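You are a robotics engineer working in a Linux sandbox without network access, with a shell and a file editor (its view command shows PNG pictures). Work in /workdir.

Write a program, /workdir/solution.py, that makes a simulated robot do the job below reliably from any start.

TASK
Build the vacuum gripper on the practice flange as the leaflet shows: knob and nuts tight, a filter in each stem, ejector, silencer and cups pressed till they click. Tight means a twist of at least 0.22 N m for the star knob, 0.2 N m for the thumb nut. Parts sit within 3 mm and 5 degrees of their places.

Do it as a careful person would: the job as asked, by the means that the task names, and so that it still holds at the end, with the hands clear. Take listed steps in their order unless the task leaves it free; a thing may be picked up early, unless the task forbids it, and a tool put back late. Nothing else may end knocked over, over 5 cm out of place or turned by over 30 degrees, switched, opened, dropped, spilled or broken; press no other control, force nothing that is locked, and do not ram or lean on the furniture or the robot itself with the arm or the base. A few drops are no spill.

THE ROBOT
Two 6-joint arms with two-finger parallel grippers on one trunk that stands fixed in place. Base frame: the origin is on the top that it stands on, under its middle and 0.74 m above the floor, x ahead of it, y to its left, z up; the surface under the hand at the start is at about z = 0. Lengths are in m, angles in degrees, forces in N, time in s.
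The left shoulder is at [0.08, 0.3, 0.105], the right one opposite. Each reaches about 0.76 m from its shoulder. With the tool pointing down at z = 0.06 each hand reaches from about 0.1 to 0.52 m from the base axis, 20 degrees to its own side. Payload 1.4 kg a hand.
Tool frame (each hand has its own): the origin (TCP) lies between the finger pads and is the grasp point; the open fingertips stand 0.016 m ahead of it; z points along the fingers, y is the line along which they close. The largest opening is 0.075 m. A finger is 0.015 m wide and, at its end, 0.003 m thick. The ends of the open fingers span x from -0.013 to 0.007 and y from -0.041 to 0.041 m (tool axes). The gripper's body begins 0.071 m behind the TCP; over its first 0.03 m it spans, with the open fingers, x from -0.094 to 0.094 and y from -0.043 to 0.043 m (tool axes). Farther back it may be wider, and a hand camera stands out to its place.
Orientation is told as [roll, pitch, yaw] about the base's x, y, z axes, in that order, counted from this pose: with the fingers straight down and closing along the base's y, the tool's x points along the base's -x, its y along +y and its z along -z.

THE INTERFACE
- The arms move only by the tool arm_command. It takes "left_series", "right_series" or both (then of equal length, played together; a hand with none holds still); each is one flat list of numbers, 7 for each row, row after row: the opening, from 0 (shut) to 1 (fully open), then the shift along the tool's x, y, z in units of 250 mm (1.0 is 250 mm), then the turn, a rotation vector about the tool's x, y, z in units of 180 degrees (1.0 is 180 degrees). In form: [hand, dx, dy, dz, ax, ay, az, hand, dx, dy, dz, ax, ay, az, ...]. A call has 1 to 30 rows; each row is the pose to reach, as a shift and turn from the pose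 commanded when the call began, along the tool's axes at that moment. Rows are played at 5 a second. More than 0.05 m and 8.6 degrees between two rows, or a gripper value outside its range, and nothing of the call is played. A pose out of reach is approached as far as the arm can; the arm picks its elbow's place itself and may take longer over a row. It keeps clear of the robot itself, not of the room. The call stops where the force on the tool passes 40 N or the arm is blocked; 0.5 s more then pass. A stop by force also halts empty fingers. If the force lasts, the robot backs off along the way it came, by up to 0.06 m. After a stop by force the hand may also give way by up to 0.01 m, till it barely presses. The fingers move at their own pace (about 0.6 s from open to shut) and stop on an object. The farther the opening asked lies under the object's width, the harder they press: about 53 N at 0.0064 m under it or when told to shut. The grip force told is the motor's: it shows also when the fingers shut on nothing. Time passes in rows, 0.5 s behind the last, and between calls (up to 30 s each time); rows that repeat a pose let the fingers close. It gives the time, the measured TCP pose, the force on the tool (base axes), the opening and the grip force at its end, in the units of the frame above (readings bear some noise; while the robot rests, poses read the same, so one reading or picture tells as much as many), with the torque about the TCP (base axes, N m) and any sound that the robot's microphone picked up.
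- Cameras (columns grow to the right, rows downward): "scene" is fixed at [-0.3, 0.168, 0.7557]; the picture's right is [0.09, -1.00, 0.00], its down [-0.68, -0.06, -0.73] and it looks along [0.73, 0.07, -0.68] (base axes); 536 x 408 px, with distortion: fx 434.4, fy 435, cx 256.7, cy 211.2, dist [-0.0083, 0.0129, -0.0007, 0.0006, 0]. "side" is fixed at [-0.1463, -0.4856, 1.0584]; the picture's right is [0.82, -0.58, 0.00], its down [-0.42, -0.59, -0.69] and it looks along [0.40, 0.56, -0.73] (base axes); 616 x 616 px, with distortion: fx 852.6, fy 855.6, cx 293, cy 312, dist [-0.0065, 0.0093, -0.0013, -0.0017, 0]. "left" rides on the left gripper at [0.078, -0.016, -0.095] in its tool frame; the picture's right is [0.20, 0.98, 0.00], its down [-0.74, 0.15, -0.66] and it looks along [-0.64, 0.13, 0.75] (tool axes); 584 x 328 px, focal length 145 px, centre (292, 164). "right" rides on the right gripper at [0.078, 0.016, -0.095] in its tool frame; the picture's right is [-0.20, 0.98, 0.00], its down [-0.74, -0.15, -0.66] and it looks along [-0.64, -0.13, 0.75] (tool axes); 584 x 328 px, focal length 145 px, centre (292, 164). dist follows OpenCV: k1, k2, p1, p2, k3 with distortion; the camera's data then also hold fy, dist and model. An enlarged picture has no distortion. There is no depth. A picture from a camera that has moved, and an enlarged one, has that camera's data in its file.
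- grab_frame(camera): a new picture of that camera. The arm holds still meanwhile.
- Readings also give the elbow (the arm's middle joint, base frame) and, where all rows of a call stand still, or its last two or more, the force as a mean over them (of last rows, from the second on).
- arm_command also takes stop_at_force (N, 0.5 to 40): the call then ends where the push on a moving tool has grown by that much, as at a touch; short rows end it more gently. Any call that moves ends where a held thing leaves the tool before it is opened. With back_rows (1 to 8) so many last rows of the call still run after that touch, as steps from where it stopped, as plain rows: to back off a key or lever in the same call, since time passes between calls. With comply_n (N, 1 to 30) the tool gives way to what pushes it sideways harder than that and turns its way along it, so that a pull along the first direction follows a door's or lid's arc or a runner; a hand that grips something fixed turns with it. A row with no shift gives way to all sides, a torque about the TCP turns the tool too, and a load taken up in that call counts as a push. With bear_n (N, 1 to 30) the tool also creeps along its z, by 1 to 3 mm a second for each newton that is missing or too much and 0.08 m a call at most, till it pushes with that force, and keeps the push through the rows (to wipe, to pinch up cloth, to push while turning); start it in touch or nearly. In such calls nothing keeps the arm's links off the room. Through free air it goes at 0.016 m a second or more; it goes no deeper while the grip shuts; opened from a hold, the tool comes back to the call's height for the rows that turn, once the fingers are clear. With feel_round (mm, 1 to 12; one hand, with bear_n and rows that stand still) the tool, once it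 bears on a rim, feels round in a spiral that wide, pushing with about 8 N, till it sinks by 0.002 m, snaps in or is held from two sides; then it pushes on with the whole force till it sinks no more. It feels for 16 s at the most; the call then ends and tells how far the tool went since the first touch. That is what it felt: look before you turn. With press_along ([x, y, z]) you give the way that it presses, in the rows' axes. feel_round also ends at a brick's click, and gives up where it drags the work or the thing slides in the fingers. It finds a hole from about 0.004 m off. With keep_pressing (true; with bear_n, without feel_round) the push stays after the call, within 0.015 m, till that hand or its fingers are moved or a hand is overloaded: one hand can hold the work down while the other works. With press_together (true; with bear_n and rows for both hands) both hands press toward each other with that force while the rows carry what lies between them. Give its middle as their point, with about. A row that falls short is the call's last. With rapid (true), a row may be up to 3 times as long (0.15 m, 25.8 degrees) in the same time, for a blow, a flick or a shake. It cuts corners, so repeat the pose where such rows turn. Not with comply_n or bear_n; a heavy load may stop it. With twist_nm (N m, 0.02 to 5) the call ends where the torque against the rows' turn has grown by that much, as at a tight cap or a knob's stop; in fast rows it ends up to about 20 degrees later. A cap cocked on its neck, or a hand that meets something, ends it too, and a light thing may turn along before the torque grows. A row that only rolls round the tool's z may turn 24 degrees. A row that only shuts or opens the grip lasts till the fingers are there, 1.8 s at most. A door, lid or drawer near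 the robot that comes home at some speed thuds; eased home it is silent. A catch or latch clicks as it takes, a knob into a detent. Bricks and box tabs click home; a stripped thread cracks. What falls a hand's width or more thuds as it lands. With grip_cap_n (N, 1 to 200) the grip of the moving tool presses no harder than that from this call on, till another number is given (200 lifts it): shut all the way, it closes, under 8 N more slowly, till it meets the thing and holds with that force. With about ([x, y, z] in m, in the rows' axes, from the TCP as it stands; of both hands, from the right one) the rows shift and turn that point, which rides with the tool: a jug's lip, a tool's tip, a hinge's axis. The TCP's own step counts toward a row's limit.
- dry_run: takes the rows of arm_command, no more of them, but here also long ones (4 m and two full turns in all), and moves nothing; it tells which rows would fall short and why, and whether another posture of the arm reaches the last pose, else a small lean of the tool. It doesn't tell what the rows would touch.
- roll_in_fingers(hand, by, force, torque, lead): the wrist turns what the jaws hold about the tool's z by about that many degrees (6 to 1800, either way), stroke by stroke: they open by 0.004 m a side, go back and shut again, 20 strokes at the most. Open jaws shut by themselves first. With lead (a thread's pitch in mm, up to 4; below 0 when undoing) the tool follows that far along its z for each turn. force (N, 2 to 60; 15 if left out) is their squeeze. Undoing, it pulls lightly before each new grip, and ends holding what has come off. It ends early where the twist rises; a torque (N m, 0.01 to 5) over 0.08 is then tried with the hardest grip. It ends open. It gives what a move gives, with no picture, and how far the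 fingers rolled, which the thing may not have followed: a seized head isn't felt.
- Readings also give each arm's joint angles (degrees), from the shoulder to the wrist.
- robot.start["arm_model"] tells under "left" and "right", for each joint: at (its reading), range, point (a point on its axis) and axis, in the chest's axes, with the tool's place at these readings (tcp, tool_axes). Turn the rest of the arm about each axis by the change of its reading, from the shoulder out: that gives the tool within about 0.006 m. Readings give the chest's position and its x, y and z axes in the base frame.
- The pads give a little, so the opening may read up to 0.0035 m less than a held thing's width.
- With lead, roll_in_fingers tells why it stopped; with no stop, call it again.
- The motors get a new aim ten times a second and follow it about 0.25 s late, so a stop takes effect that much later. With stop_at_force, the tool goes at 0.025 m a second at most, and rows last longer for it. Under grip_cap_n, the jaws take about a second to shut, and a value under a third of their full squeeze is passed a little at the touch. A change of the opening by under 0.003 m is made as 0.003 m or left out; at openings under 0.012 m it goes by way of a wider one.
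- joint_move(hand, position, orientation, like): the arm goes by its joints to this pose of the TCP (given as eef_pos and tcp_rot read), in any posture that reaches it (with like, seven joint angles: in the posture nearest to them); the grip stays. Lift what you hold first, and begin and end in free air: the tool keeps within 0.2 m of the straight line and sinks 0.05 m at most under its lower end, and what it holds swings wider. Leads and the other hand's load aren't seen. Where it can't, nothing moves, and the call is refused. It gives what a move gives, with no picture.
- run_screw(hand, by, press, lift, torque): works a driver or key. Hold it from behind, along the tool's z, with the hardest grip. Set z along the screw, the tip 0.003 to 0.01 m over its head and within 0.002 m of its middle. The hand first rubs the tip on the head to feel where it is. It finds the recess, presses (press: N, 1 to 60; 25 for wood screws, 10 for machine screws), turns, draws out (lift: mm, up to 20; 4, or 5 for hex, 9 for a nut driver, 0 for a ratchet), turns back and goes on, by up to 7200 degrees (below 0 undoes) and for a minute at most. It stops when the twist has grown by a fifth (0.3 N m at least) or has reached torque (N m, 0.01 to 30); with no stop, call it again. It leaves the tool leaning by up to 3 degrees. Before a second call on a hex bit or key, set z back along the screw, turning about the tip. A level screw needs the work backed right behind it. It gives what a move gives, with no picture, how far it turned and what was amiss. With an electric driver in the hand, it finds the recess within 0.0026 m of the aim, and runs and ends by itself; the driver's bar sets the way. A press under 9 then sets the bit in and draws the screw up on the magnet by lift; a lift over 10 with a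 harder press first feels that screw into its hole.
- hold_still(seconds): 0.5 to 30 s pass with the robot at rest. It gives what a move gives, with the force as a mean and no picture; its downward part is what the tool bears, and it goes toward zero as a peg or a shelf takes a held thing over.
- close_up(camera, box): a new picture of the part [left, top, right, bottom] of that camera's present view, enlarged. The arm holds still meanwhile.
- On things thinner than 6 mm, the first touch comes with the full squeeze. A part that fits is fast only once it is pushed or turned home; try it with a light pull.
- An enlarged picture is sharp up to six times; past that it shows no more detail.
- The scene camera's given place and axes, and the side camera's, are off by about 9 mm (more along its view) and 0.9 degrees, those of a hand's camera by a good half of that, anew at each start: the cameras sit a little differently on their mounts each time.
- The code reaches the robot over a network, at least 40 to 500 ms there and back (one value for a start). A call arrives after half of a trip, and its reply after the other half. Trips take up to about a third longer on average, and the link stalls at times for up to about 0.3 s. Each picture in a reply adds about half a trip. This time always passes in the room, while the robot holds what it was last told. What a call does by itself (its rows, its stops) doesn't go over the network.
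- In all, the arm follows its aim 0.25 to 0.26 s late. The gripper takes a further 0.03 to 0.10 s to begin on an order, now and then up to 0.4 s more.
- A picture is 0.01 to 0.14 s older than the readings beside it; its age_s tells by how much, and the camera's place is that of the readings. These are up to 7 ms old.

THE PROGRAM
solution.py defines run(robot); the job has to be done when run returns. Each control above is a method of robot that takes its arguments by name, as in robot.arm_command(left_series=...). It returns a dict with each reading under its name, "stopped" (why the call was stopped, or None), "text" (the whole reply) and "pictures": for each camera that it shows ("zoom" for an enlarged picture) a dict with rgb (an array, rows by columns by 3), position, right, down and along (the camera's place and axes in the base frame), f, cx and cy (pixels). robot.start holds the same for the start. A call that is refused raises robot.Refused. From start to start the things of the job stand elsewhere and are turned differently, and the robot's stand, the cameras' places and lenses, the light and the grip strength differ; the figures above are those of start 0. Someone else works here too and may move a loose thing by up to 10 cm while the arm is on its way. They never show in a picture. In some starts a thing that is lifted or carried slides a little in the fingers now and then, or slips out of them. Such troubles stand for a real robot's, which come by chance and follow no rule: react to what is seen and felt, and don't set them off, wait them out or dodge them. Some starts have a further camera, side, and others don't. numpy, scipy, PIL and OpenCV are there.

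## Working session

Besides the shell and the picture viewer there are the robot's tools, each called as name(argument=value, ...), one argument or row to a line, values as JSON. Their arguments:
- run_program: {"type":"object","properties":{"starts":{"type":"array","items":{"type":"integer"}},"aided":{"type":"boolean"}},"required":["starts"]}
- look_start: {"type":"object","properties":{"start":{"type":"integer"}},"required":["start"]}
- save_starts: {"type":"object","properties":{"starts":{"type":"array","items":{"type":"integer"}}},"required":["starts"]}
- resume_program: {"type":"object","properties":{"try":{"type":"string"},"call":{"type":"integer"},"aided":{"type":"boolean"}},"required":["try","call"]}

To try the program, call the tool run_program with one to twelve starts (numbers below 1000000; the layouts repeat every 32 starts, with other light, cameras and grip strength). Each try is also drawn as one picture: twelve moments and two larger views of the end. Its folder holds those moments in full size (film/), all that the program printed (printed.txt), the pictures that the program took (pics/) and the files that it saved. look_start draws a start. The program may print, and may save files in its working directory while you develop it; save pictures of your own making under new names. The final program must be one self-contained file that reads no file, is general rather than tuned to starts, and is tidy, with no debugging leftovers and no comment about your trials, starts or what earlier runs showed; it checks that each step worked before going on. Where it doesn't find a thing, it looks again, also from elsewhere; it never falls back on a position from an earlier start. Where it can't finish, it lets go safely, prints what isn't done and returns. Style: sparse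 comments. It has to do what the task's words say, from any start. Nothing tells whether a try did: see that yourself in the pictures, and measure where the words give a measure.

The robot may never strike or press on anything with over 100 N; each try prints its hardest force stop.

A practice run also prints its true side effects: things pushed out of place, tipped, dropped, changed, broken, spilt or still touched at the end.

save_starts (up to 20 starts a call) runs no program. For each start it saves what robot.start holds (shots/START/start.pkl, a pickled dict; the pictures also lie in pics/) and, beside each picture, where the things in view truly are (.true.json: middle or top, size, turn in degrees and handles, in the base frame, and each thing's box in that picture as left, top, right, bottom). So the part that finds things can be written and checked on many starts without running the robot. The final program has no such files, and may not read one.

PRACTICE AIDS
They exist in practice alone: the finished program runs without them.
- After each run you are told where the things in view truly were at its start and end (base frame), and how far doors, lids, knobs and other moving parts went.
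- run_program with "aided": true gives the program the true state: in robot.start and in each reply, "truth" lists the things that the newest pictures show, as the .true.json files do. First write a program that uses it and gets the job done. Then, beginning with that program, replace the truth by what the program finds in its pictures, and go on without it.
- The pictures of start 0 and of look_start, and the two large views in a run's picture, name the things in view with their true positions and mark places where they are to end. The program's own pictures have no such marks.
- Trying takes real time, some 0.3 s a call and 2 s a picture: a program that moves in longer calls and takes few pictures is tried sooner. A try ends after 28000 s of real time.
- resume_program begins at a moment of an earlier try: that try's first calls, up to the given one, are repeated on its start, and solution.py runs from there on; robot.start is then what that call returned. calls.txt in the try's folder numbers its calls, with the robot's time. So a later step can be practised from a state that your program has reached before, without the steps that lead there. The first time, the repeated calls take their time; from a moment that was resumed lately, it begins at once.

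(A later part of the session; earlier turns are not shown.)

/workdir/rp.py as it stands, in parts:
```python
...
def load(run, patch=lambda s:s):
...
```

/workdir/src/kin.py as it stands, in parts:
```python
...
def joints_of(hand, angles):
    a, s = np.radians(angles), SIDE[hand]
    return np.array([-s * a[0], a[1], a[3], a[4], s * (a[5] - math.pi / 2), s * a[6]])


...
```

View /workdir/v/a.png

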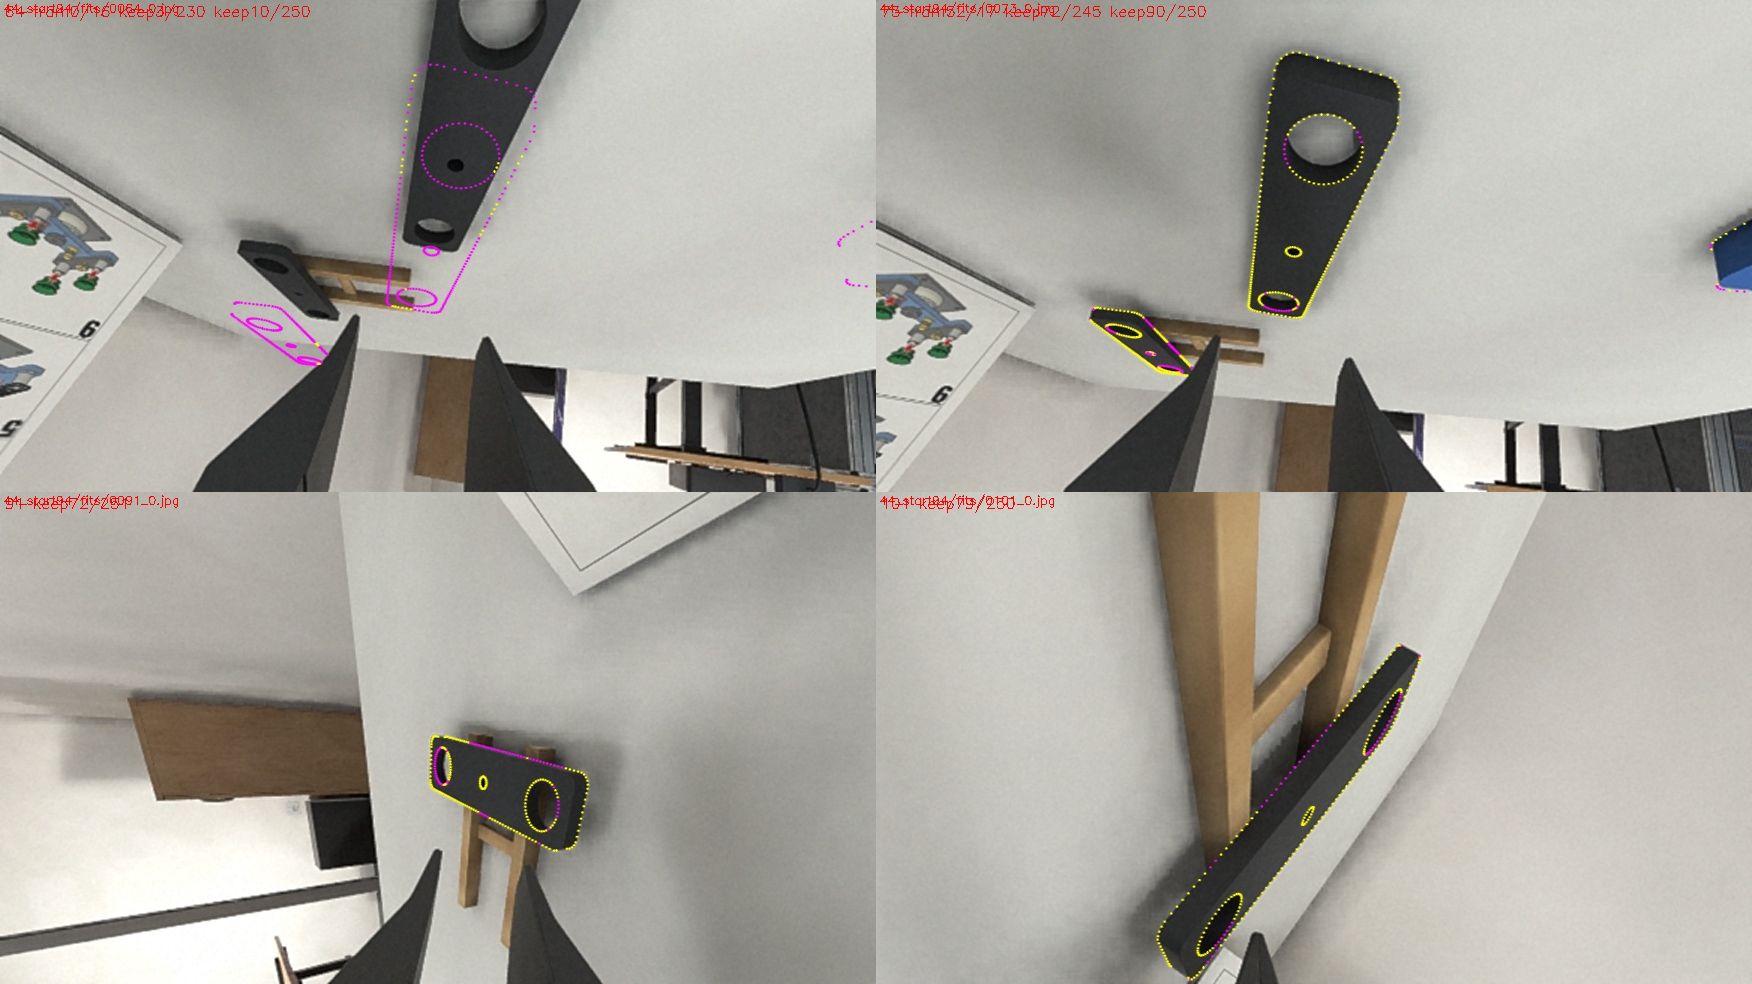

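```bash
cd /workdir; cat > t.py <<'E'
import sys,pickle,numpy as np,math
exec(open('src/kin.py').read())
np.set_printoptions(precision=1,suppress=True,linewidth=200)
LOG=pickle.load(open(f'runs/{sys.argv[1]}/log.pkl','rb'))
for n,nm,a,r in LOG:
    if int(sys.argv[2])<=n<=int(sys.argv[3]):
        if 'left_eef_pos' in r: print(n,nm,len(a.get('left_series',[]))//7,np.array(r['left_eef_pos'])*1e3,np.degrees(joints_of('left',r['left_joint angles'])),r['left_wrist_force'],r['stopped'])
        else:
            p=list(r['pictures'].values())[0]; print(n,nm,np.array(p['position'])*1e3,p.get('age_s'))
E
cp t.py jq.py; python3 jq.py 044_start94 58 76;  python3 jq.py 044_start94 89 102
```

```text
58 arm_command 7 [571.6 411.8  17. ] [17.6 43.  73.3 39.5 -4.  56.4] [0.7, -0.1, -0.3] None
59 arm_command 4 [572.1 410.1  55. ] [17.4 41.7 66.8 47.4 -4.  56.5] [-1.2, -0.1, -1.5] None
60 arm_command 9 [538.7 405.6 127.5] [13.  32.7 63.9 54.6 -1.6  0.5] [-1.1, -0.5, 1.1] None
61 grab_frame [429.8 367.  174. ] 0.035
62 close_up [430.1 366.9 174.3] 0.022
63 arm_command 4 [619.  430.4  53.6] [12.3 58.4 36.1 56.1  5.6 10.5] [3.7, 0.9, 1.1] None
64 close_up [520.9 370.   97.5] 0.043
65 close_up [521.6 370.2  97. ] 0.046
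66 arm_command 4 [565.8 417.7 117.4] [13.5 42.7 49.2 60.2 -1.1  0.4] [-2.1, -0.4, -1.4] None
67 grab_frame [458.1 377.7 166. ] 0.022
68 close_up [459.1 377.9 168.8] 0.026
69 arm_command 2 [567.1 418.  121.7] [13.5 42.5 48.8 60.2 -1.1  0.4] [-1.7, -0.7, -1.3] None
70 arm_command 1 [567.1 418.1 121.8] [13.5 42.5 48.8 60.2 -1.1  0.4] [-2.9, -0.6, -0.8] None
71 arm_command 4 [554.8 414.7 163. ] [13.5 42.2 39.7 69.5 -1.1  0.5] [-0.1, -0.4, 0.3] None
72 arm_command 5 [620.5 431.2  59.6] [12.3 56.1 39.5 53.3  5.9 10.5] [3.7, 0.9, -0.3] None
73 close_up [520.5 369.9 100.3] 0.05
74 arm_command 3 [622.6 430.8  43.6] [12.2 55.2 45.  48.2  5.8 10.6] [-1.0, 1.2, -0.5] None
75 arm_command 11 [620.4 430.3  32.2] [12.2 56.  45.8 47.8  6.  10.7] [-0.5, -0.3, 0.3] None
76 close_up [521.  369.1  74.2] 0.043
89 close_up [364.3 386.2  83.9] 0.037
90 arm_command 17 [741.7 387.   52. ] [ 9.  56.3 61.8  7.2  7.6 97. ] [-0.5, -0.7, 0.4] None
91 close_up [701.4 293.4 121.8] 0.046
92 arm_command 1 [743.  387.3  53.3] [ 9.  56.5 61.1  7.5  7.9 97.2] [-0.3, 0.2, 0.7] None
93 arm_command 2 [743.  387.3  53.3] [ 9.  56.6 61.1  7.5  7.9 97.2] [-0.9, -0.3, -1.1] None
94 arm_command 1 [743.2 387.3  53.5] [ 9.  56.5 61.1  7.5  7.9 97.2] [-0.2, -0.5, -0.2] None
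95 arm_command 5 [744.1 387.6  92.7] [ 9.  54.9 55.1 15.4  8.  97.1] [-3.7, -0.6, 0.3] None
96 arm_command 28 [743.1 387.9  55.9] [  6.4  56.3  60.9   5.5 -10.9 -83.3] [0.8, -1.3, 0.7] None
97 close_up [652.8 471.6  78.1] 0.051
98 arm_command 1 [742.5 387.4  54.9] [  6.3  56.3  60.8   6.  -10.8 -83.3] [-0.1, 0.4, -0.7] None
99 arm_command 5 [774.8 391.3  29.8] [  6.3  69.1  41.9  11.8 -10.8 -83.1] [-1.6, 0.4, 1.2] None
100 arm_command 11 [772.7 392.7  18.5] [  6.5  69.8  42.4  11.5 -10.8 -83.2] [0.7, -0.3, 0.0] None
101 close_up [682.6 475.7  41.8] 0.031
102 arm_command 11 [773.7 393.   18.3] [  6.5  69.9  42.6  10.7 -10.8 -83.2] [-2.0, -0.4, -0.2] None
```

```bash
cd /workdir; ls; wc -l src/*.py; cat b.sh; nproc; free -g
```

```text
__pycache__
_all.py
all.sh
b.sh
build.sh
cal.py
cal0.pkl
calls.py
calls2.py
devlib.py
dumps
e.py
ed.py
err0.pkl
found.pkl
jq.py
last.sh
lay.pkl
lay.py
leaf.pkl
leaf.py
leaf2.py
mont.py
old
pics
refine.py
replay.py
rp.py
runs
shots
sim.py
solution.py
src
start0
study.py
study2.py
study3.py
t.py
t2.py
tfind.py
top.py
v
w0.pkl
world0.py
   273 src/arm.py
    92 src/dbg.py
   124 src/find.py
   245 src/job.py
   162 src/kin.py
   186 src/plan.py
   159 src/room.py
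   163 src/shapes.py
   290 src/skills.py
   271 src/vision.py
   213 src/world.py
    30 src/x.py
    12 src/y.py
    14 src/z.py
  2234 total
#!/bin/bash
cd /workdir/src; cat $(for n in kin shapes vision world room arm find plan skills job dbg "$@"; do echo $n.py; done) > ../solution.py; python3 -m py_compile ../solution.py
2
               total        used        free      shared  buff/cache   available
Mem:               3           0           3           0           0           3
Swap:              0           0           0
```

```bash
cd /workdir; cat src/kin.py src/shapes.py src/vision.py
```

```text
import collections
import contextlib
import itertools
import math

import cv2
import numpy as np
from scipy.spatial.transform import Rotation

DOWN = np.diag([-1.0, 1.0, -1.0])
UP = np.array([0.0, 0.0, 1.0])


class Trouble(Exception):
    pass


# ---------------------------------------------------------------- poses and the arm's geometry

def rot(v):
    return cv2.Rodrigues(np.array(v, float))[0]


def rotvec(R):
    return Rotation.from_matrix(R).as_rotvec()


def rx(a):
    c, s = math.cos(a), math.sin(a)
    return np.array([[1, 0, 0], [0, c, -s], [0, s, c]])


def ry(a):
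    c, s = math.cos(a), math.sin(a)
    return np.array([[c, 0, s], [0, 1, 0], [-s, 0, c]])


def rz(a):
    c, s = math.cos(a), math.sin(a)
    return np.array([[c, -s, 0], [s, c, 0], [0, 0, 1]])


def pose(p=(0, 0, 0), R=None):
    T = np.eye(4)
    T[:3, 3] = p
    if R is not None:
        T[:3, :3] = R
    return T


def inv(T):
    return pose(-T[:3, :3].T @ T[:3, 3], T[:3, :3].T)


def apply(T, P):
    return np.asarray(P, float) @ T[:3, :3].T + T[:3, 3]


def unit(v):
    return np.asarray(v, float) / np.linalg.norm(v)


def wrap(a):
    return (a + math.pi) % (2 * math.pi) - math.pi


def rpy_to_R(rpy):
    return Rotation.from_euler('xyz', rpy, degrees=True).as_matrix() @ DOWN


def yaw_of(T):
    return math.atan2(T[1, 0], T[0, 0])


def lean_of(T):
    return math.acos(max(-1.0, min(1.0, T[2, 2])))


def raised(T, height):
    return pose(T[:3, 3] + height * UP, T[:3, :3])


def nudged(T, x, pivot=None):
    """A pose shifted by x[:3] and turned by x[3:] about the pivot, both in base axes."""
    pivot = T[:3, 3] if pivot is None else pivot
    R = rot(x[3:6])
    return pose(pivot + x[:3] + R @ (T[:3, 3] - pivot), R @ T[:3, :3])


def gap(A, B):
    return np.r_[B[:3, 3] - A[:3, 3], rotvec(B[:3, :3] @ A[:3, :3].T)]


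def between(A, B, share):
    return nudged(A, share * gap(A, B))


def tool_axes(heading, tilt):
    """Fingers closing level, leaning by tilt from straight down toward the heading."""
    return rz(heading) @ ry(-tilt) @ DOWN


# Joint vector: turn, shoulder, elbow, wrist pitch, wrist yaw, roll; radians, the same sense on both arms.
SIDE = {'left': 1, 'right': -1}
UPPER, FORE, FORE_BEND = 0.264, 0.25224, math.atan2(0.06, 0.245)
WRIST, HAND, CRANK = 0.074, 0.1663, 0.044
LOW = np.radians([-148, -88, 16, -88, -88, -118])
HIGH = np.radians([148, 118, 175, 88, 88, 118])


def foot(hand):
    return np.array([0.06, 0.3 * SIDE[hand], 0.105])


def camera_place(hand):
    return np.array([0.078, -0.016 * SIDE[hand], -0.095])


def joints_of(hand, angles):
    a, s = np.radians(angles), SIDE[hand]
    return np.array([-s * a[0], a[1], a[3], a[4], s * (a[5] - math.pi / 2), s * a[6]])


def chain(hand, q):
    """Points on the six joint axes, the axes, and the tool's pose."""
    R1 = rz(q[0])
    shoulder = foot(hand) + 0.02 * R1[:, 0]
    elbow = shoulder + UPPER * (R1 @ ry(q[1]))[:, 2]
    wrist = elbow + FORE * (R1 @ ry(q[1] + q[2] - FORE_BEND))[:, 2]
    R4 = R1 @ ry(q[1] + q[2] + q[3])
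    cross = wrist + WRIST * R4[:, 2]
    R5 = R4 @ rx(-q[4])
    R6 = R5 @ rz(-q[5])
    T = pose(cross + R6 @ [CRANK, 0, HAND], R6)
    points = np.array([foot(hand), shoulder, elbow, wrist, cross, cross])
    axes = np.array([UP, R1[:, 1], R1[:, 1], R1[:, 1], -R4[:, 0], -R5[:, 2]])
    return points, axes, T


def forward(hand, q):
    return chain(hand, q)[2]


def inverse(hand, T):
    """Joint vector for a tool pose (limits unchecked), or None if it lies too far."""
    R = T[:3, :3]
    c = T[:3, 3] - R @ [CRANK, 0, HAND] - foot(hand)
    q0 = math.atan2(c[1], c[0])
    L = rz(-q0) @ R
    q4 = math.asin(max(-1.0, min(1.0, L[1, 2])))
    pitch = math.atan2(L[0, 2], L[2, 2]) % (2 * math.pi)
    E = (ry(pitch) @ rx(-q4)).T @ L
    q5 = -math.atan2(E[1, 0], E[0, 0])
    r = math.hypot(c[0], c[1]) - 0.02 - WRIST * math.sin(pitch)
    h = c[2] - WRIST * math.cos(pitch)
    cos = (r * r + h * h - UPPER ** 2 - FORE ** 2) / (2 * UPPER * FORE)
    if abs(cos) > 1:
        return None
    bend = math.acos(cos)
    q1 = math.atan2(r, h) - math.atan2(FORE * math.sin(bend), UPPER + FORE * math.cos(bend))
    q2 = bend + FORE_BEND
    return np.array([q0, q1, q2, pitch - q1 - q2, q4, q5])


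# ---------------------------------------------------------------- shapes of the parts (mm in, metres kept)

MM = 0.001
STEP = 1.6 * MM


def circle(x, y, z, r, step=STEP):
    a = np.linspace(0, 2 * math.pi, max(20, int(2 * math.pi * r / step)), endpoint=False)
    c, s = np.cos(a), np.sin(a)
    return np.stack([x + r * c, y + r * s, z + 0 * a], 1), np.stack([-s, c, 0 * a], 1)


def segment(a, b, step=STEP):
    a, b = np.asarray(a, float), np.asarray(b, float)
    n = max(1, int(np.linalg.norm(b - a) / step))
    return a + np.outer((np.arange(n) + 0.5) / n, b - a), np.tile(unit(b - a), (n, 1))


def joined(curves):
    return tuple(np.concatenate(column) for column in zip(*curves))


class Round:
    """An upright turned piece, given as (radius, height) pairs from below."""

    def __init__(self, cue, profile, at=(0, 0)):
        self.cue = cue
        self.r, self.z = np.array(profile, float).T * MM
        self.x, self.y = np.array(at, float) * MM
        self.z0, self.z1 = self.z[0], self.z[-1]
        self.centre = np.array([self.x, self.y, (self.z0 + self.z1) / 2])
        self.corner = self.r.max()
        self.half = np.full(2, self.corner)
        self.size = math.hypot(self.corner, (self.z1 - self.z0) / 2)
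        self.rims = [circle(self.x, self.y, z, r) for r, z in zip(self.r, self.z)]
        self.outline = joined(self.rims)

    def inside(self, P):
        return np.hypot(P[..., 0] - self.x, P[..., 1] - self.y) < np.interp(P[..., 2], self.z, self.r)

    def edges(self, eye):
        curves = list(self.rims)
        away, bearing = math.hypot(eye[0] - self.x, eye[1] - self.y), math.atan2(eye[1] - self.y, eye[0] - self.x)
        for r0, z0, r1, z1 in zip(self.r, self.z, self.r[1:], self.z[1:]):
            reach = r0 + (r1 - r0) * (eye[2] - z0) / (z1 - z0)
            if z1 - z0 > 2.5 * MM and abs(reach) < away:
                for sign in (-1, 1):
                    a = bearing + sign * math.acos(reach / away)
                    c, s = math.cos(a), math.sin(a)
                    curves.append(segment([self.x + r0 * c, self.y + r0 * s, z0], [self.x + r1 * c, self.y + r1 * s, z1]))
        return joined(curves)


class Slab:
    """A level plate with rounded corners."""

    def __init__(self, cue, length, width, z0, z1, corner=0.0, at=(0, 0), step=2.5):
        self.cue = cue
        self.half = np.array([length, width]) * MM / 2
        self.z0, self.z1, self.corner = z0 * MM, z1 * MM, corner * MM
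        self.centre = np.array([*at, (z0 + z1) / 2]) * MM
        self.size = math.hypot(*self.half, (self.z1 - self.z0) / 2)
        (a, b), (c, d) = self.half, self.half - self.corner
        curves = []
        for z in (self.z0, self.z1):
            for s in (-1, 1):
                curves += [segment([-c, s * b, z], [c, s * b, z], step * MM), segment([s * a, -d, z], [s * a, d, z], step * MM)]
            if corner > 2:
                P, T = circle(0, 0, z, self.corner)
                curves.append((P + np.sign(P) * [c, d, 0], T))
        P, T = joined(curves)
        self.outline = P + [*self.centre[:2], 0], T

    def inside(self, P):
        d = np.maximum(np.abs(P[..., :2] - self.centre[:2]) - self.half + self.corner, 0)
        return np.hypot(d[..., 0], d[..., 1]) <= self.corner

    def edges(self, eye):
        return self.outline


class Wedge:
    """A piece of oblong section, given as rows (z, x0, x1, y0, y1)."""

    def __init__(self, cue, rows):
        self.cue = cue
        self.z, *self.sides = np.array(rows, float).T * MM
        self.z0, self.z1 = self.z[0], self.z[-1]
        x0, x1, y0, y1 = self.sides
        ribs = np.array([np.stack([x, y, self.z], 1) for x, y in ((x0, y0), (x1, y0), (x1, y1), (x0, y1))])
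        self.centre = (ribs.min((0, 1)) + ribs.max((0, 1))) / 2
        self.size = np.linalg.norm(ribs - self.centre, axis=2).max()
        self.outline = joined([segment(a, b, MM) for rib in ribs for a, b in zip(rib, rib[1:])]
                              + [segment(ribs[k - 1, -1], ribs[k, -1], 0.3 * MM) for k in range(4)])

    def inside(self, P):
        x0, x1, y0, y1 = (np.interp(P[..., 2], self.z, side) for side in self.sides)
        return (P[..., 0] > x0) & (P[..., 0] < x1) & (P[..., 1] > y0) & (P[..., 1] < y1)

    def edges(self, eye):
        return self.outline


class Shape:
    """Solid pieces, and marks: level circles (cue of their inside, x, y, z, radius)."""

    def __init__(self, solids, marks=()):
        self.solids = solids
        self.bottom, self.top = min(s.z0 for s in solids), max(s.z1 for s in solids)
        self.points = np.vstack([s.outline[0][::5] for s in solids])
        self.radius = np.hypot(self.points[:, 0], self.points[:, 1]).max()
        self.marks = []
        for cue, *place in marks:
            x, y, z, r = np.array(place, float) * MM
            P, T = circle(x, y, z, r)
            self.marks.append((cue, P, T, np.cross(T, UP)))


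CORNERS = [(i, j) for i in (-1, 1) for j in (-1, 1)]
STEM_AT, STUD_AT, PORT_AT = (87, 50), 87, 45
FLANGE_TOP, FRAME_THICK, COLLAR, KEEPER_THICK, TRAY_TOP, REST_TOP = 42, 16, 4, 8, 14, 12

FINGER = [(-68, -94, 6.5, 2.5, 25), (-50, -94, 6.5, 2.5, 23), (-38, -58.5, 6.5, 2.1, 16.2), (-17.6, -35.5, 6.5, 0.75, 7.5),
          (12, -7.4, 6.5, -0.1, 2.05), (13, -6.4, 5.5, -0.1, 1.9)]


def finger(sign):
    rows = [(z, x0, x1, *sorted((sign * y0, sign * y1))) for z, x0, x1, y0, y1 in FINGER]
    return Shape([Wedge(None, rows[:3]), Wedge('dark', rows[2:4]), Wedge('dark', rows[3:])])


# Each part's origin is the middle of the face that it rests on once built in.
SHAPES = {
    'finger+': finger(1), 'finger-': finger(-1),
    'palm': Shape([Slab(None, 106, 92, -89, -61, 0, (-44, 0)), Round(None, [(29, -165), (29, -89)], (-44, 0))]),
    'flange': Shape(
        [Slab('dark', 129.4, 99.5, 0, 7.8), Round('light', [(34, 7.8), (34, 20.6), (28, 31)]),
         Round('any', [(31.5, 34.3), (31.5, 42)]), Round('any', [(4, 42), (4, 71.4), (3.2, 72.2)]),
         Round('any', [(3, 42), (3, 52), (1.5, 54)], (0, -16))],
        [('light', 54.2 * i, 39.2 * j, 10.2, 4.4) for i, j in CORNERS] + [('any', 0, 0, 42, 31.5)]),
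    'frame': Shape(
        [Slab('blue', 150, 48, 0, 16)] + [Slab('blue', 34, 136, 0, 16, 8, (s * STUD_AT, 0)) for s in (-1, 1)]
        + [Round('any', [(3, 16), (3, 39.2), (2.3, 40)], (s * STUD_AT, 0)) for s in (-1, 1)],
        [('hole', i * STEM_AT[0], j * STEM_AT[1], 16, 8.2) for i, j in CORNERS]
        + [('yellow', -PORT_AT, 0, 16.1, 13), ('blue', -PORT_AT, 0, 16.1, 6.2), ('red', PORT_AT, 0, 16.1, 15),
           ('blue', PORT_AT, 0, 16.1, 8.2), ('hole', 0, 0, 16, 4.3), ('hole', 0, -16, 16, 3.3)]),
    'keeper': Shape([Slab('dark', 33.8, 135.7, 0, 8, 6)], [('any', 0, s * STEM_AT[1], 8, 11.4) for s in (-1, 1)] + [('hole', 0, 0, 8, 3.3)]),
    'tray': Shape([Slab('wood', 240, 100, 0, 14, step=4)]),
    'plinth': Shape([Slab(None, 74, 204, 0, 12, step=10)]),
    'leaflet': Shape([Slab(None, 428, 305, -200, 0, step=50)]),
    'wall': Shape([Slab(None, 3000, 200, 0, 1200, step=200)]),
    'stem': Shape([Round(None, [(8, -10), (8, 0)]), Round('any', [(14, 0), (14, 4)]), Round('any', [(11, 4), (11, 38.8), (9.9, 40)])],
                  [('hole', 0, 0, 39.3, 6.35), ('any', 0, 0, 4, 14)]),
    'filter': Shape([Round('white', [(5, 0), (6, 1), (6, 23), (5, 24)])]),
    'silencer': Shape([Round(None, [(6, -10), (6, 0)]), Round('yellow', [(9, 0), (9, 29.8), (7, 32)])]),
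    'ejector': Shape([Round(None, [(8, -10), (8, 0)]), Round('red', [(11, 0), (11, 29.3), (9, 31.5)]),
                      Round('dark', [(6.4, 31.5), (6.4, 36.8), (5.4, 37.8)])]),
    'knob': Shape([Round('dark', [(10, 0), (10, 6)]), Round('dark', [(17.1, 6), (17.1, 16)])], [('hole', 0, 0, 16, 4.3)]),
    'nut': Shape([Round('yellow', [(8.1, 0), (8.1, 6)]), Round('yellow', [(12.1, 6), (12.6, 7), (12.6, 15), (12.1, 16)])], [('hole', 0, 0, 16, 3.3)]),
    'cup': Shape([Round('green', [(14.9, 0), (14.9, 12), (19, 16.5), (20, 18.5), (19.8, 20.5), (13.5, 26.5), (21.5, 34.5), (21.5, 35)])]),
}


# ---------------------------------------------------------------- fitting shapes to pictures

# Weights on red, green and blue under which a thing reads higher than what lies around it; the colours come first,
# and the last two may read higher or lower.
CUES = {'blue': (-1, 0, 1), 'green': (-0.5, 1, -0.5), 'yellow': (0.5, 0.5, -1), 'wood': (1.2, 0, -1.2), 'red': (1, -1, 0),
        'dark': (-0.33, -0.33, -0.33), 'hole': (-0.4, -0.4, -0.6), 'light': (0.33, 0.33, 0.33), 'white': (0.2, 0.2, 0.8),
        'any': (0.33, 0.33, 0.33)}
CUE_NAMES = list(CUES)
DARK, WHITE, ANY = (CUE_NAMES.index(name) for name in ('dark', 'white', 'any'))


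class Body:
    """A shape at a pose."""

    def __init__(self, kind, T):
        self.kind, self.T, self.shape = kind, T, SHAPES[kind]

    def pieces(self):
        return [apply(self.T, s.outline[0]) for s in self.shape.solids]


def table_white(rgb):
    px = rgb.reshape(-1, 3)[::7].astype(float)
    level = px.mean(1)
    px = px[(np.ptp(px, axis=1) < 0.25 * level) & (level > 0.55 * np.percentile(level, 90))]
    return np.median(px, axis=0)


class View:
    def __init__(self, picture, white=None):
        self.rgb = picture['rgb']
        self.h, self.w = self.rgb.shape[:2]
        self.f = np.array([picture['f'], picture.get('fy') or picture['f']], float)
        self.c = np.array([picture['cx'], picture['cy']], float) - 0.5
        dist = picture.get('dist')
        if dist is not None and np.any(dist):
            K = np.array([[self.f[0], 0, self.c[0]], [0, self.f[1], self.c[1]], [0, 0, 1]])
            self.rgb = cv2.undistort(self.rgb, K, np.array(dist, float))
        u, _, v = np.linalg.svd(np.array([picture['right'], picture['down'], picture['along']], float).T)
        self.T = pose(picture['position'], u @ v)
        self.white = table_white(self.rgb) if white is None else white
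        self.image = (self.rgb / self.white).astype(np.float32)
        self.blocked = np.zeros((self.h, self.w), bool)
        self.slopes = {}

    def pixels(self, C):
        return C[..., :2] / np.maximum(C[..., 2:], 1e-3) * self.f + self.c

    def project(self, P):
        return self.pixels(apply(inv(self.T), P))

    def rays(self, uv):
        d = (np.asarray(uv, float) - self.c) / self.f
        return np.concatenate([d, np.ones_like(d[..., :1])], -1) @ self.T[:3, :3].T

    def on_level(self, uv, z):
        d = self.rays(uv)
        return self.T[:3, 3] + d * ((z - self.T[2, 3]) / np.minimum(d[..., 2:], -1e-3))

    def free(self, uv, margin=2):
        u, v = uv[..., 0], uv[..., 1]
        ok = (u > margin) & (v > margin) & (u < self.w - 1 - margin) & (v < self.h - 1 - margin)
        return ok & ~self.blocked[np.clip(v, 0, self.h - 1).astype(int), np.clip(u, 0, self.w - 1).astype(int)]

    def outlines(self, groups):
        """A mask of the convex outlines of groups of points."""
        mask, back = np.zeros((self.h, self.w), np.uint8), inv(self.T)
        for points in groups:
            C = apply(back, points)
            C = C[C[:, 2] > 0.02]
            if len(C) > 2:
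                cv2.fillConvexPoly(mask, cv2.convexHull(np.clip(self.pixels(C), -3e4, 3e4).round().astype(np.int32)), 1)
        return mask > 0

    def slope(self, cue, blur):
        """Gradient of a cue, scaled so that a sharp step reads as its height."""
        if (cue, blur) not in self.slopes:
            g = cv2.GaussianBlur(self.image @ np.float32(CUES[CUE_NAMES[cue]]), (0, 0), blur)
            k = 2.5 * math.hypot(blur, 1.0) / 8
            self.slopes[cue, blur] = np.dstack([cv2.Sobel(g, -1, 1, 0), cv2.Sobel(g, -1, 0, 1)]) * k
        return self.slopes[cue, blur]

    def falls(self, uv, normal, cues, blur):
        """How much each sample's cue falls along its normal; uv is samples by trials by 2."""
        out = np.zeros(uv.shape[:2], np.float32)
        for cue in np.unique(cues):
            pick = cues == cue
            g = cv2.remap(self.slope(cue, blur), uv[pick].astype(np.float32), None, cv2.INTER_LINEAR)
            n = normal[pick][:, None, :].astype(np.float32)
            along = -(g[..., 0] * n[..., 0] + g[..., 1] * n[..., 1])
            across = np.abs(g[..., 0] * n[..., 1] - g[..., 1] * n[..., 0])
            out[pick] = np.maximum((np.abs(along) if cue >= WHITE else along) - 0.7 * across, 0)
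        return out


def first_hits(things, eye, dirs):
    """For rays eye + t * dirs: t of the first solid met, and a number for its thing and cue."""
    depth, owner = np.full(len(dirs), np.inf), np.full(len(dirs), -1)
    steps = np.linspace(0.002, 0.998, 24)
    for k, thing in enumerate(things):
        back = inv(thing.T)
        e, D = apply(back, eye), dirs @ back[:3, :3].T
        dd = (D * D).sum(1)
        for solid in thing.shape.solids:
            mid = D @ (solid.centre - e) / dd
            half = solid.size ** 2 - ((e + D * mid[:, None] - solid.centre) ** 2).sum(1)
            near = np.flatnonzero((half > 0) & (mid > 0))
            if not len(near):
                continue
            d, half, mid = D[near], np.sqrt(half[near] / dd[near]), mid[near]
            dz = np.where(np.abs(d[:, 2]) < 1e-6, 1e-6, d[:, 2])
            ta, tb = (solid.z0 - e[2]) / dz, (solid.z1 - e[2]) / dz
            lo, hi = np.maximum(np.minimum(ta, tb), mid - half), np.minimum(np.maximum(ta, tb), mid + half)
            t = lo[:, None] + (hi - lo)[:, None] * steps
            t = np.where(solid.inside(e + d[:, None] * t[..., None]) & (hi > lo)[:, None], t, np.inf).min(1)
            nearer = t < depth[near]
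            depth[near[nearer]] = t[nearer]
            owner[near[nearer]] = 16 * k + (CUE_NAMES.index(solid.cue) if solid.cue else 15)
    return depth, owner


def visible_edges(view, thing, scene, most=500):
    """The thing's edges that the view shows: points in its own frame, outward normals in the picture, cues."""
    things = [thing] + [t for t in scene if t is not thing]
    eye, to_camera = view.T[:3, 3], inv(view.T) @ thing.T
    own_eye = apply(inv(thing.T), eye)
    parts = [(s.cue, *s.edges(own_eye), None) for s in thing.shape.solids if s.cue] + thing.shape.marks
    P, T = joined([p[1:3] for p in parts])
    cues = np.concatenate([np.full(len(p[1]), CUE_NAMES.index(p[0])) for p in parts])
    out = np.concatenate([np.zeros_like(p[1]) if p[3] is None else p[3] for p in parts])
    C = apply(to_camera, P)
    uv = view.pixels(C)
    keep = (C[:, 2] > 0.02) & view.free(uv)
    P, T, cues, out, C, uv = (a[keep] for a in (P, T, cues, out, C, uv))
    if not len(P):
        return P, uv, cues
    along = view.pixels(apply(to_camera, P + 1e-4 * T)) - uv
    normal = along[:, ::-1] * [1, -1] / (np.linalg.norm(along, axis=1, keepdims=True) + 1e-9)
    side = normal * (0.45 * MM * view.f[0] / C[:, 2:])
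    depth, owner = first_hits(things, eye, view.rays(np.concatenate([uv - side, uv + side])))
    depth, owner = depth.reshape(2, -1), owner.reshape(2, -1)
    is_mark = out.any(1)
    mine = owner == cues
    grain = 5 * MM * C[:, 2] / np.linalg.norm(C, axis=1)
    behind = np.where(mine[0], depth[1], depth[0]) > C[:, 2] - 0.3 * grain
    front = np.where(mine[0], depth[0], depth[1]) > C[:, 2] - 2 * grain
    beyond = np.where(mine[0], owner[1], owner[0])
    beyond = np.where(beyond < 0, 15, beyond % 16)
    outline = (mine[0] != mine[1]) & behind & front & ((beyond != cues) | (cues == ANY))
    keep = np.where(is_mark, (depth.min(0) > C[:, 2] - 0.5 * grain) & (own_eye[2] > P[:, 2]), outline)
    outward = ((view.pixels(apply(to_camera, P + 1e-4 * out)) - uv) * normal).sum(1) > 0
    borrow = ~is_mark & np.isin(cues, (DARK, WHITE)) & (beyond < DARK)
    normal = normal * np.where(np.where(is_mark, outward, mine[0]) != borrow, 1, -1)[:, None]
    cues = np.where(borrow, beyond, cues)
    keep = np.flatnonzero(keep)
    if len(keep) > most:
        keep = keep[np.linspace(0, len(keep) - 1, most).astype(int)]
    return P[keep], normal[keep], cues[keep]


def pixel_motion(view, P):
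    """Pixels of world points and their change with the points' places."""
    C = apply(inv(view.T), P)
    A = np.zeros((len(P), 2, 3))
    A[:, 0, 0], A[:, 1, 1] = view.f[0] / C[:, 2], view.f[1] / C[:, 2]
    A[:, :, 2] = -view.f * C[:, :2] / C[:, 2:] ** 2
    return view.pixels(C), A @ view.T[:3, :3].T


def twist_motion(A, arms):
    return np.concatenate([A, np.cross(arms[:, None, :], A)], 2)


def strength(fall):
    fall = np.maximum(fall - 0.02, 0)
    return fall / (fall + 0.08)


def search(view, uv, normal, cues, J, trials=1500):
    """The change x (unit normal prior) whose pixel shifts J x put the most samples on edges."""
    rng = np.random.default_rng(0)
    if len(uv) > 260:
        pick = np.linspace(0, len(uv) - 1, 260).astype(int)
        uv, normal, cues, J = uv[pick], normal[pick], cues[pick], J[pick]
    _, gain, axes = np.linalg.svd(J.reshape(-1, J.shape[2]) / math.sqrt(len(J)), full_matrices=False)
    X = rng.normal(size=(trials, len(gain))) * np.where(np.arange(len(gain)) < 2, 1.3, 0.8) @ axes
    X[0] = 0
    blur = min([b for b in (1, 1.5, 2, 3, 4, 6) if b > gain[0] / 8] + [8])
    while True:
        moved = uv[:, None] + np.moveaxis(J @ X.T, 2, 1)
        score = strength(view.falls(moved, normal, cues, blur)).mean(0) - 0.004 * (X * X).sum(1)
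        best = X[np.argsort(-score)[:12]]
        if blur == 1 and len(X) < trials:
            return best[0]
        scatter = np.minimum(1.0 * blur / np.maximum(gain, 1e-6), 0.5)
        X = np.repeat(best, 40, 0) + (rng.normal(size=(480, len(gain))) * scatter) @ axes
        X[::40] = best
        blur = max([b for b in (1.5, 2, 3, 4, 6) if b < 0.7 * blur] + [1])


def settle(view, uv, normal, cues, J, x, pulls):
    """Robust least squares from the change x on: the new x, its covariance, and which samples lie on edges."""
    offsets = np.arange(-5, 5.01, 0.5)
    fall = view.falls(uv[:, None] + normal[:, None] * offsets[:, None], normal, cues, 1)
    a, b, c = fall[:, :-2], fall[:, 1:-1], fall[:, 2:]
    peak = np.where((b >= a) & (b > c) & (b > 0.35 * fall.max(1, keepdims=True)), strength(b), 0)
    where = offsets[1:-1] + 0.25 * (a - c) / np.minimum(a - 2 * b + c, -1e-6)
    N = (normal[:, :, None] * J).sum(1)
    share = min(1.0, 60 / len(uv))
    step = np.zeros(len(x))
    rows = np.arange(len(uv))
    for width in (2.5, 2.0, 1.5, 1.2, 1.0, 1.0):
        like = peak / (1 + ((where - (N @ step)[:, None]) / width) ** 2) ** 2
        k = like.argmax(1)
        weight, target = like[rows, k] * pulls, np.where(like[rows, k] > 0, where[rows, k], 0)
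        H = N.T @ (N * (weight * share / 0.5 ** 2)[:, None]) + np.eye(len(x))
        step = np.linalg.solve(H, N.T @ (weight * share / 0.5 ** 2 * target) - x)
    found = (peak[rows, k] > 0.25) & (np.abs(target - N @ step) < 1.5)
    return x + step, np.linalg.inv(H), found


class Fit:
    """Moves bodies by spread @ x (six rows each: shift and turn; x is unit normal) till their edges meet the picture's.
    A body's support is the share of its visible edges that were found; bodies with little support don't pull."""

    def __init__(self, view, bodies, spread, others=(), wide=True):
        self.view, self.bodies, scene = view, bodies, list(bodies) + list(others)
        self.spreads = spread.reshape(len(bodies), 6, -1)
        self.starts = [b.T for b in bodies]
        self.x, self.cov = np.zeros(spread.shape[1]), np.eye(spread.shape[1])
        self.support, self.count = np.zeros(len(bodies)), np.zeros(len(bodies), int)
        pulls = np.ones(len(bodies))
        for turn in range(3):
            if turn < 2:
                self.edges = [visible_edges(view, b, scene) for b in bodies]
            uv, normal, cues, J, whose = self.samples()
            if len(uv) < 8:
                return
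            if turn == 0 and wide:
                self.place(search(view, uv, normal, cues, J))
                continue
            x, self.cov, self.found = settle(view, uv, normal, cues, J, self.x, pulls[whose])
            self.place(x)
            self.count = np.bincount(whose, minlength=len(bodies))
            self.support = np.bincount(whose, self.found, len(bodies)) / np.maximum(self.count, 1)
            pulls = self.support > 0.25

    def sound(self):
        pulls = self.support > 0.25
        found = self.support[pulls] @ self.count[pulls]
        return found >= max(20, 0.55 * self.count[pulls].sum(), 0.25 * self.count.sum())

    def place(self, x):
        self.x = x
        for body, start, spread in zip(self.bodies, self.starts, self.spreads):
            body.T = nudged(start, spread @ x)

    def samples(self):
        out = []
        for k, (body, spread, (P, normal, cues)) in enumerate(zip(self.bodies, self.spreads, self.edges)):
            P = apply(body.T, P)
            uv, A = pixel_motion(self.view, P)
            out.append((uv, normal, cues, twist_motion(A, P - body.T[:3, 3]) @ spread, np.full(len(P), k)))
        return joined(out)


def spread(xy=0.0, z=0.0, tilt=0.0, yaw=0.0):
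    """Spread of a pose, from mm and degrees."""
    return np.diag([xy * MM, xy * MM, z * MM, *np.radians([tilt, tilt, yaw])])
```

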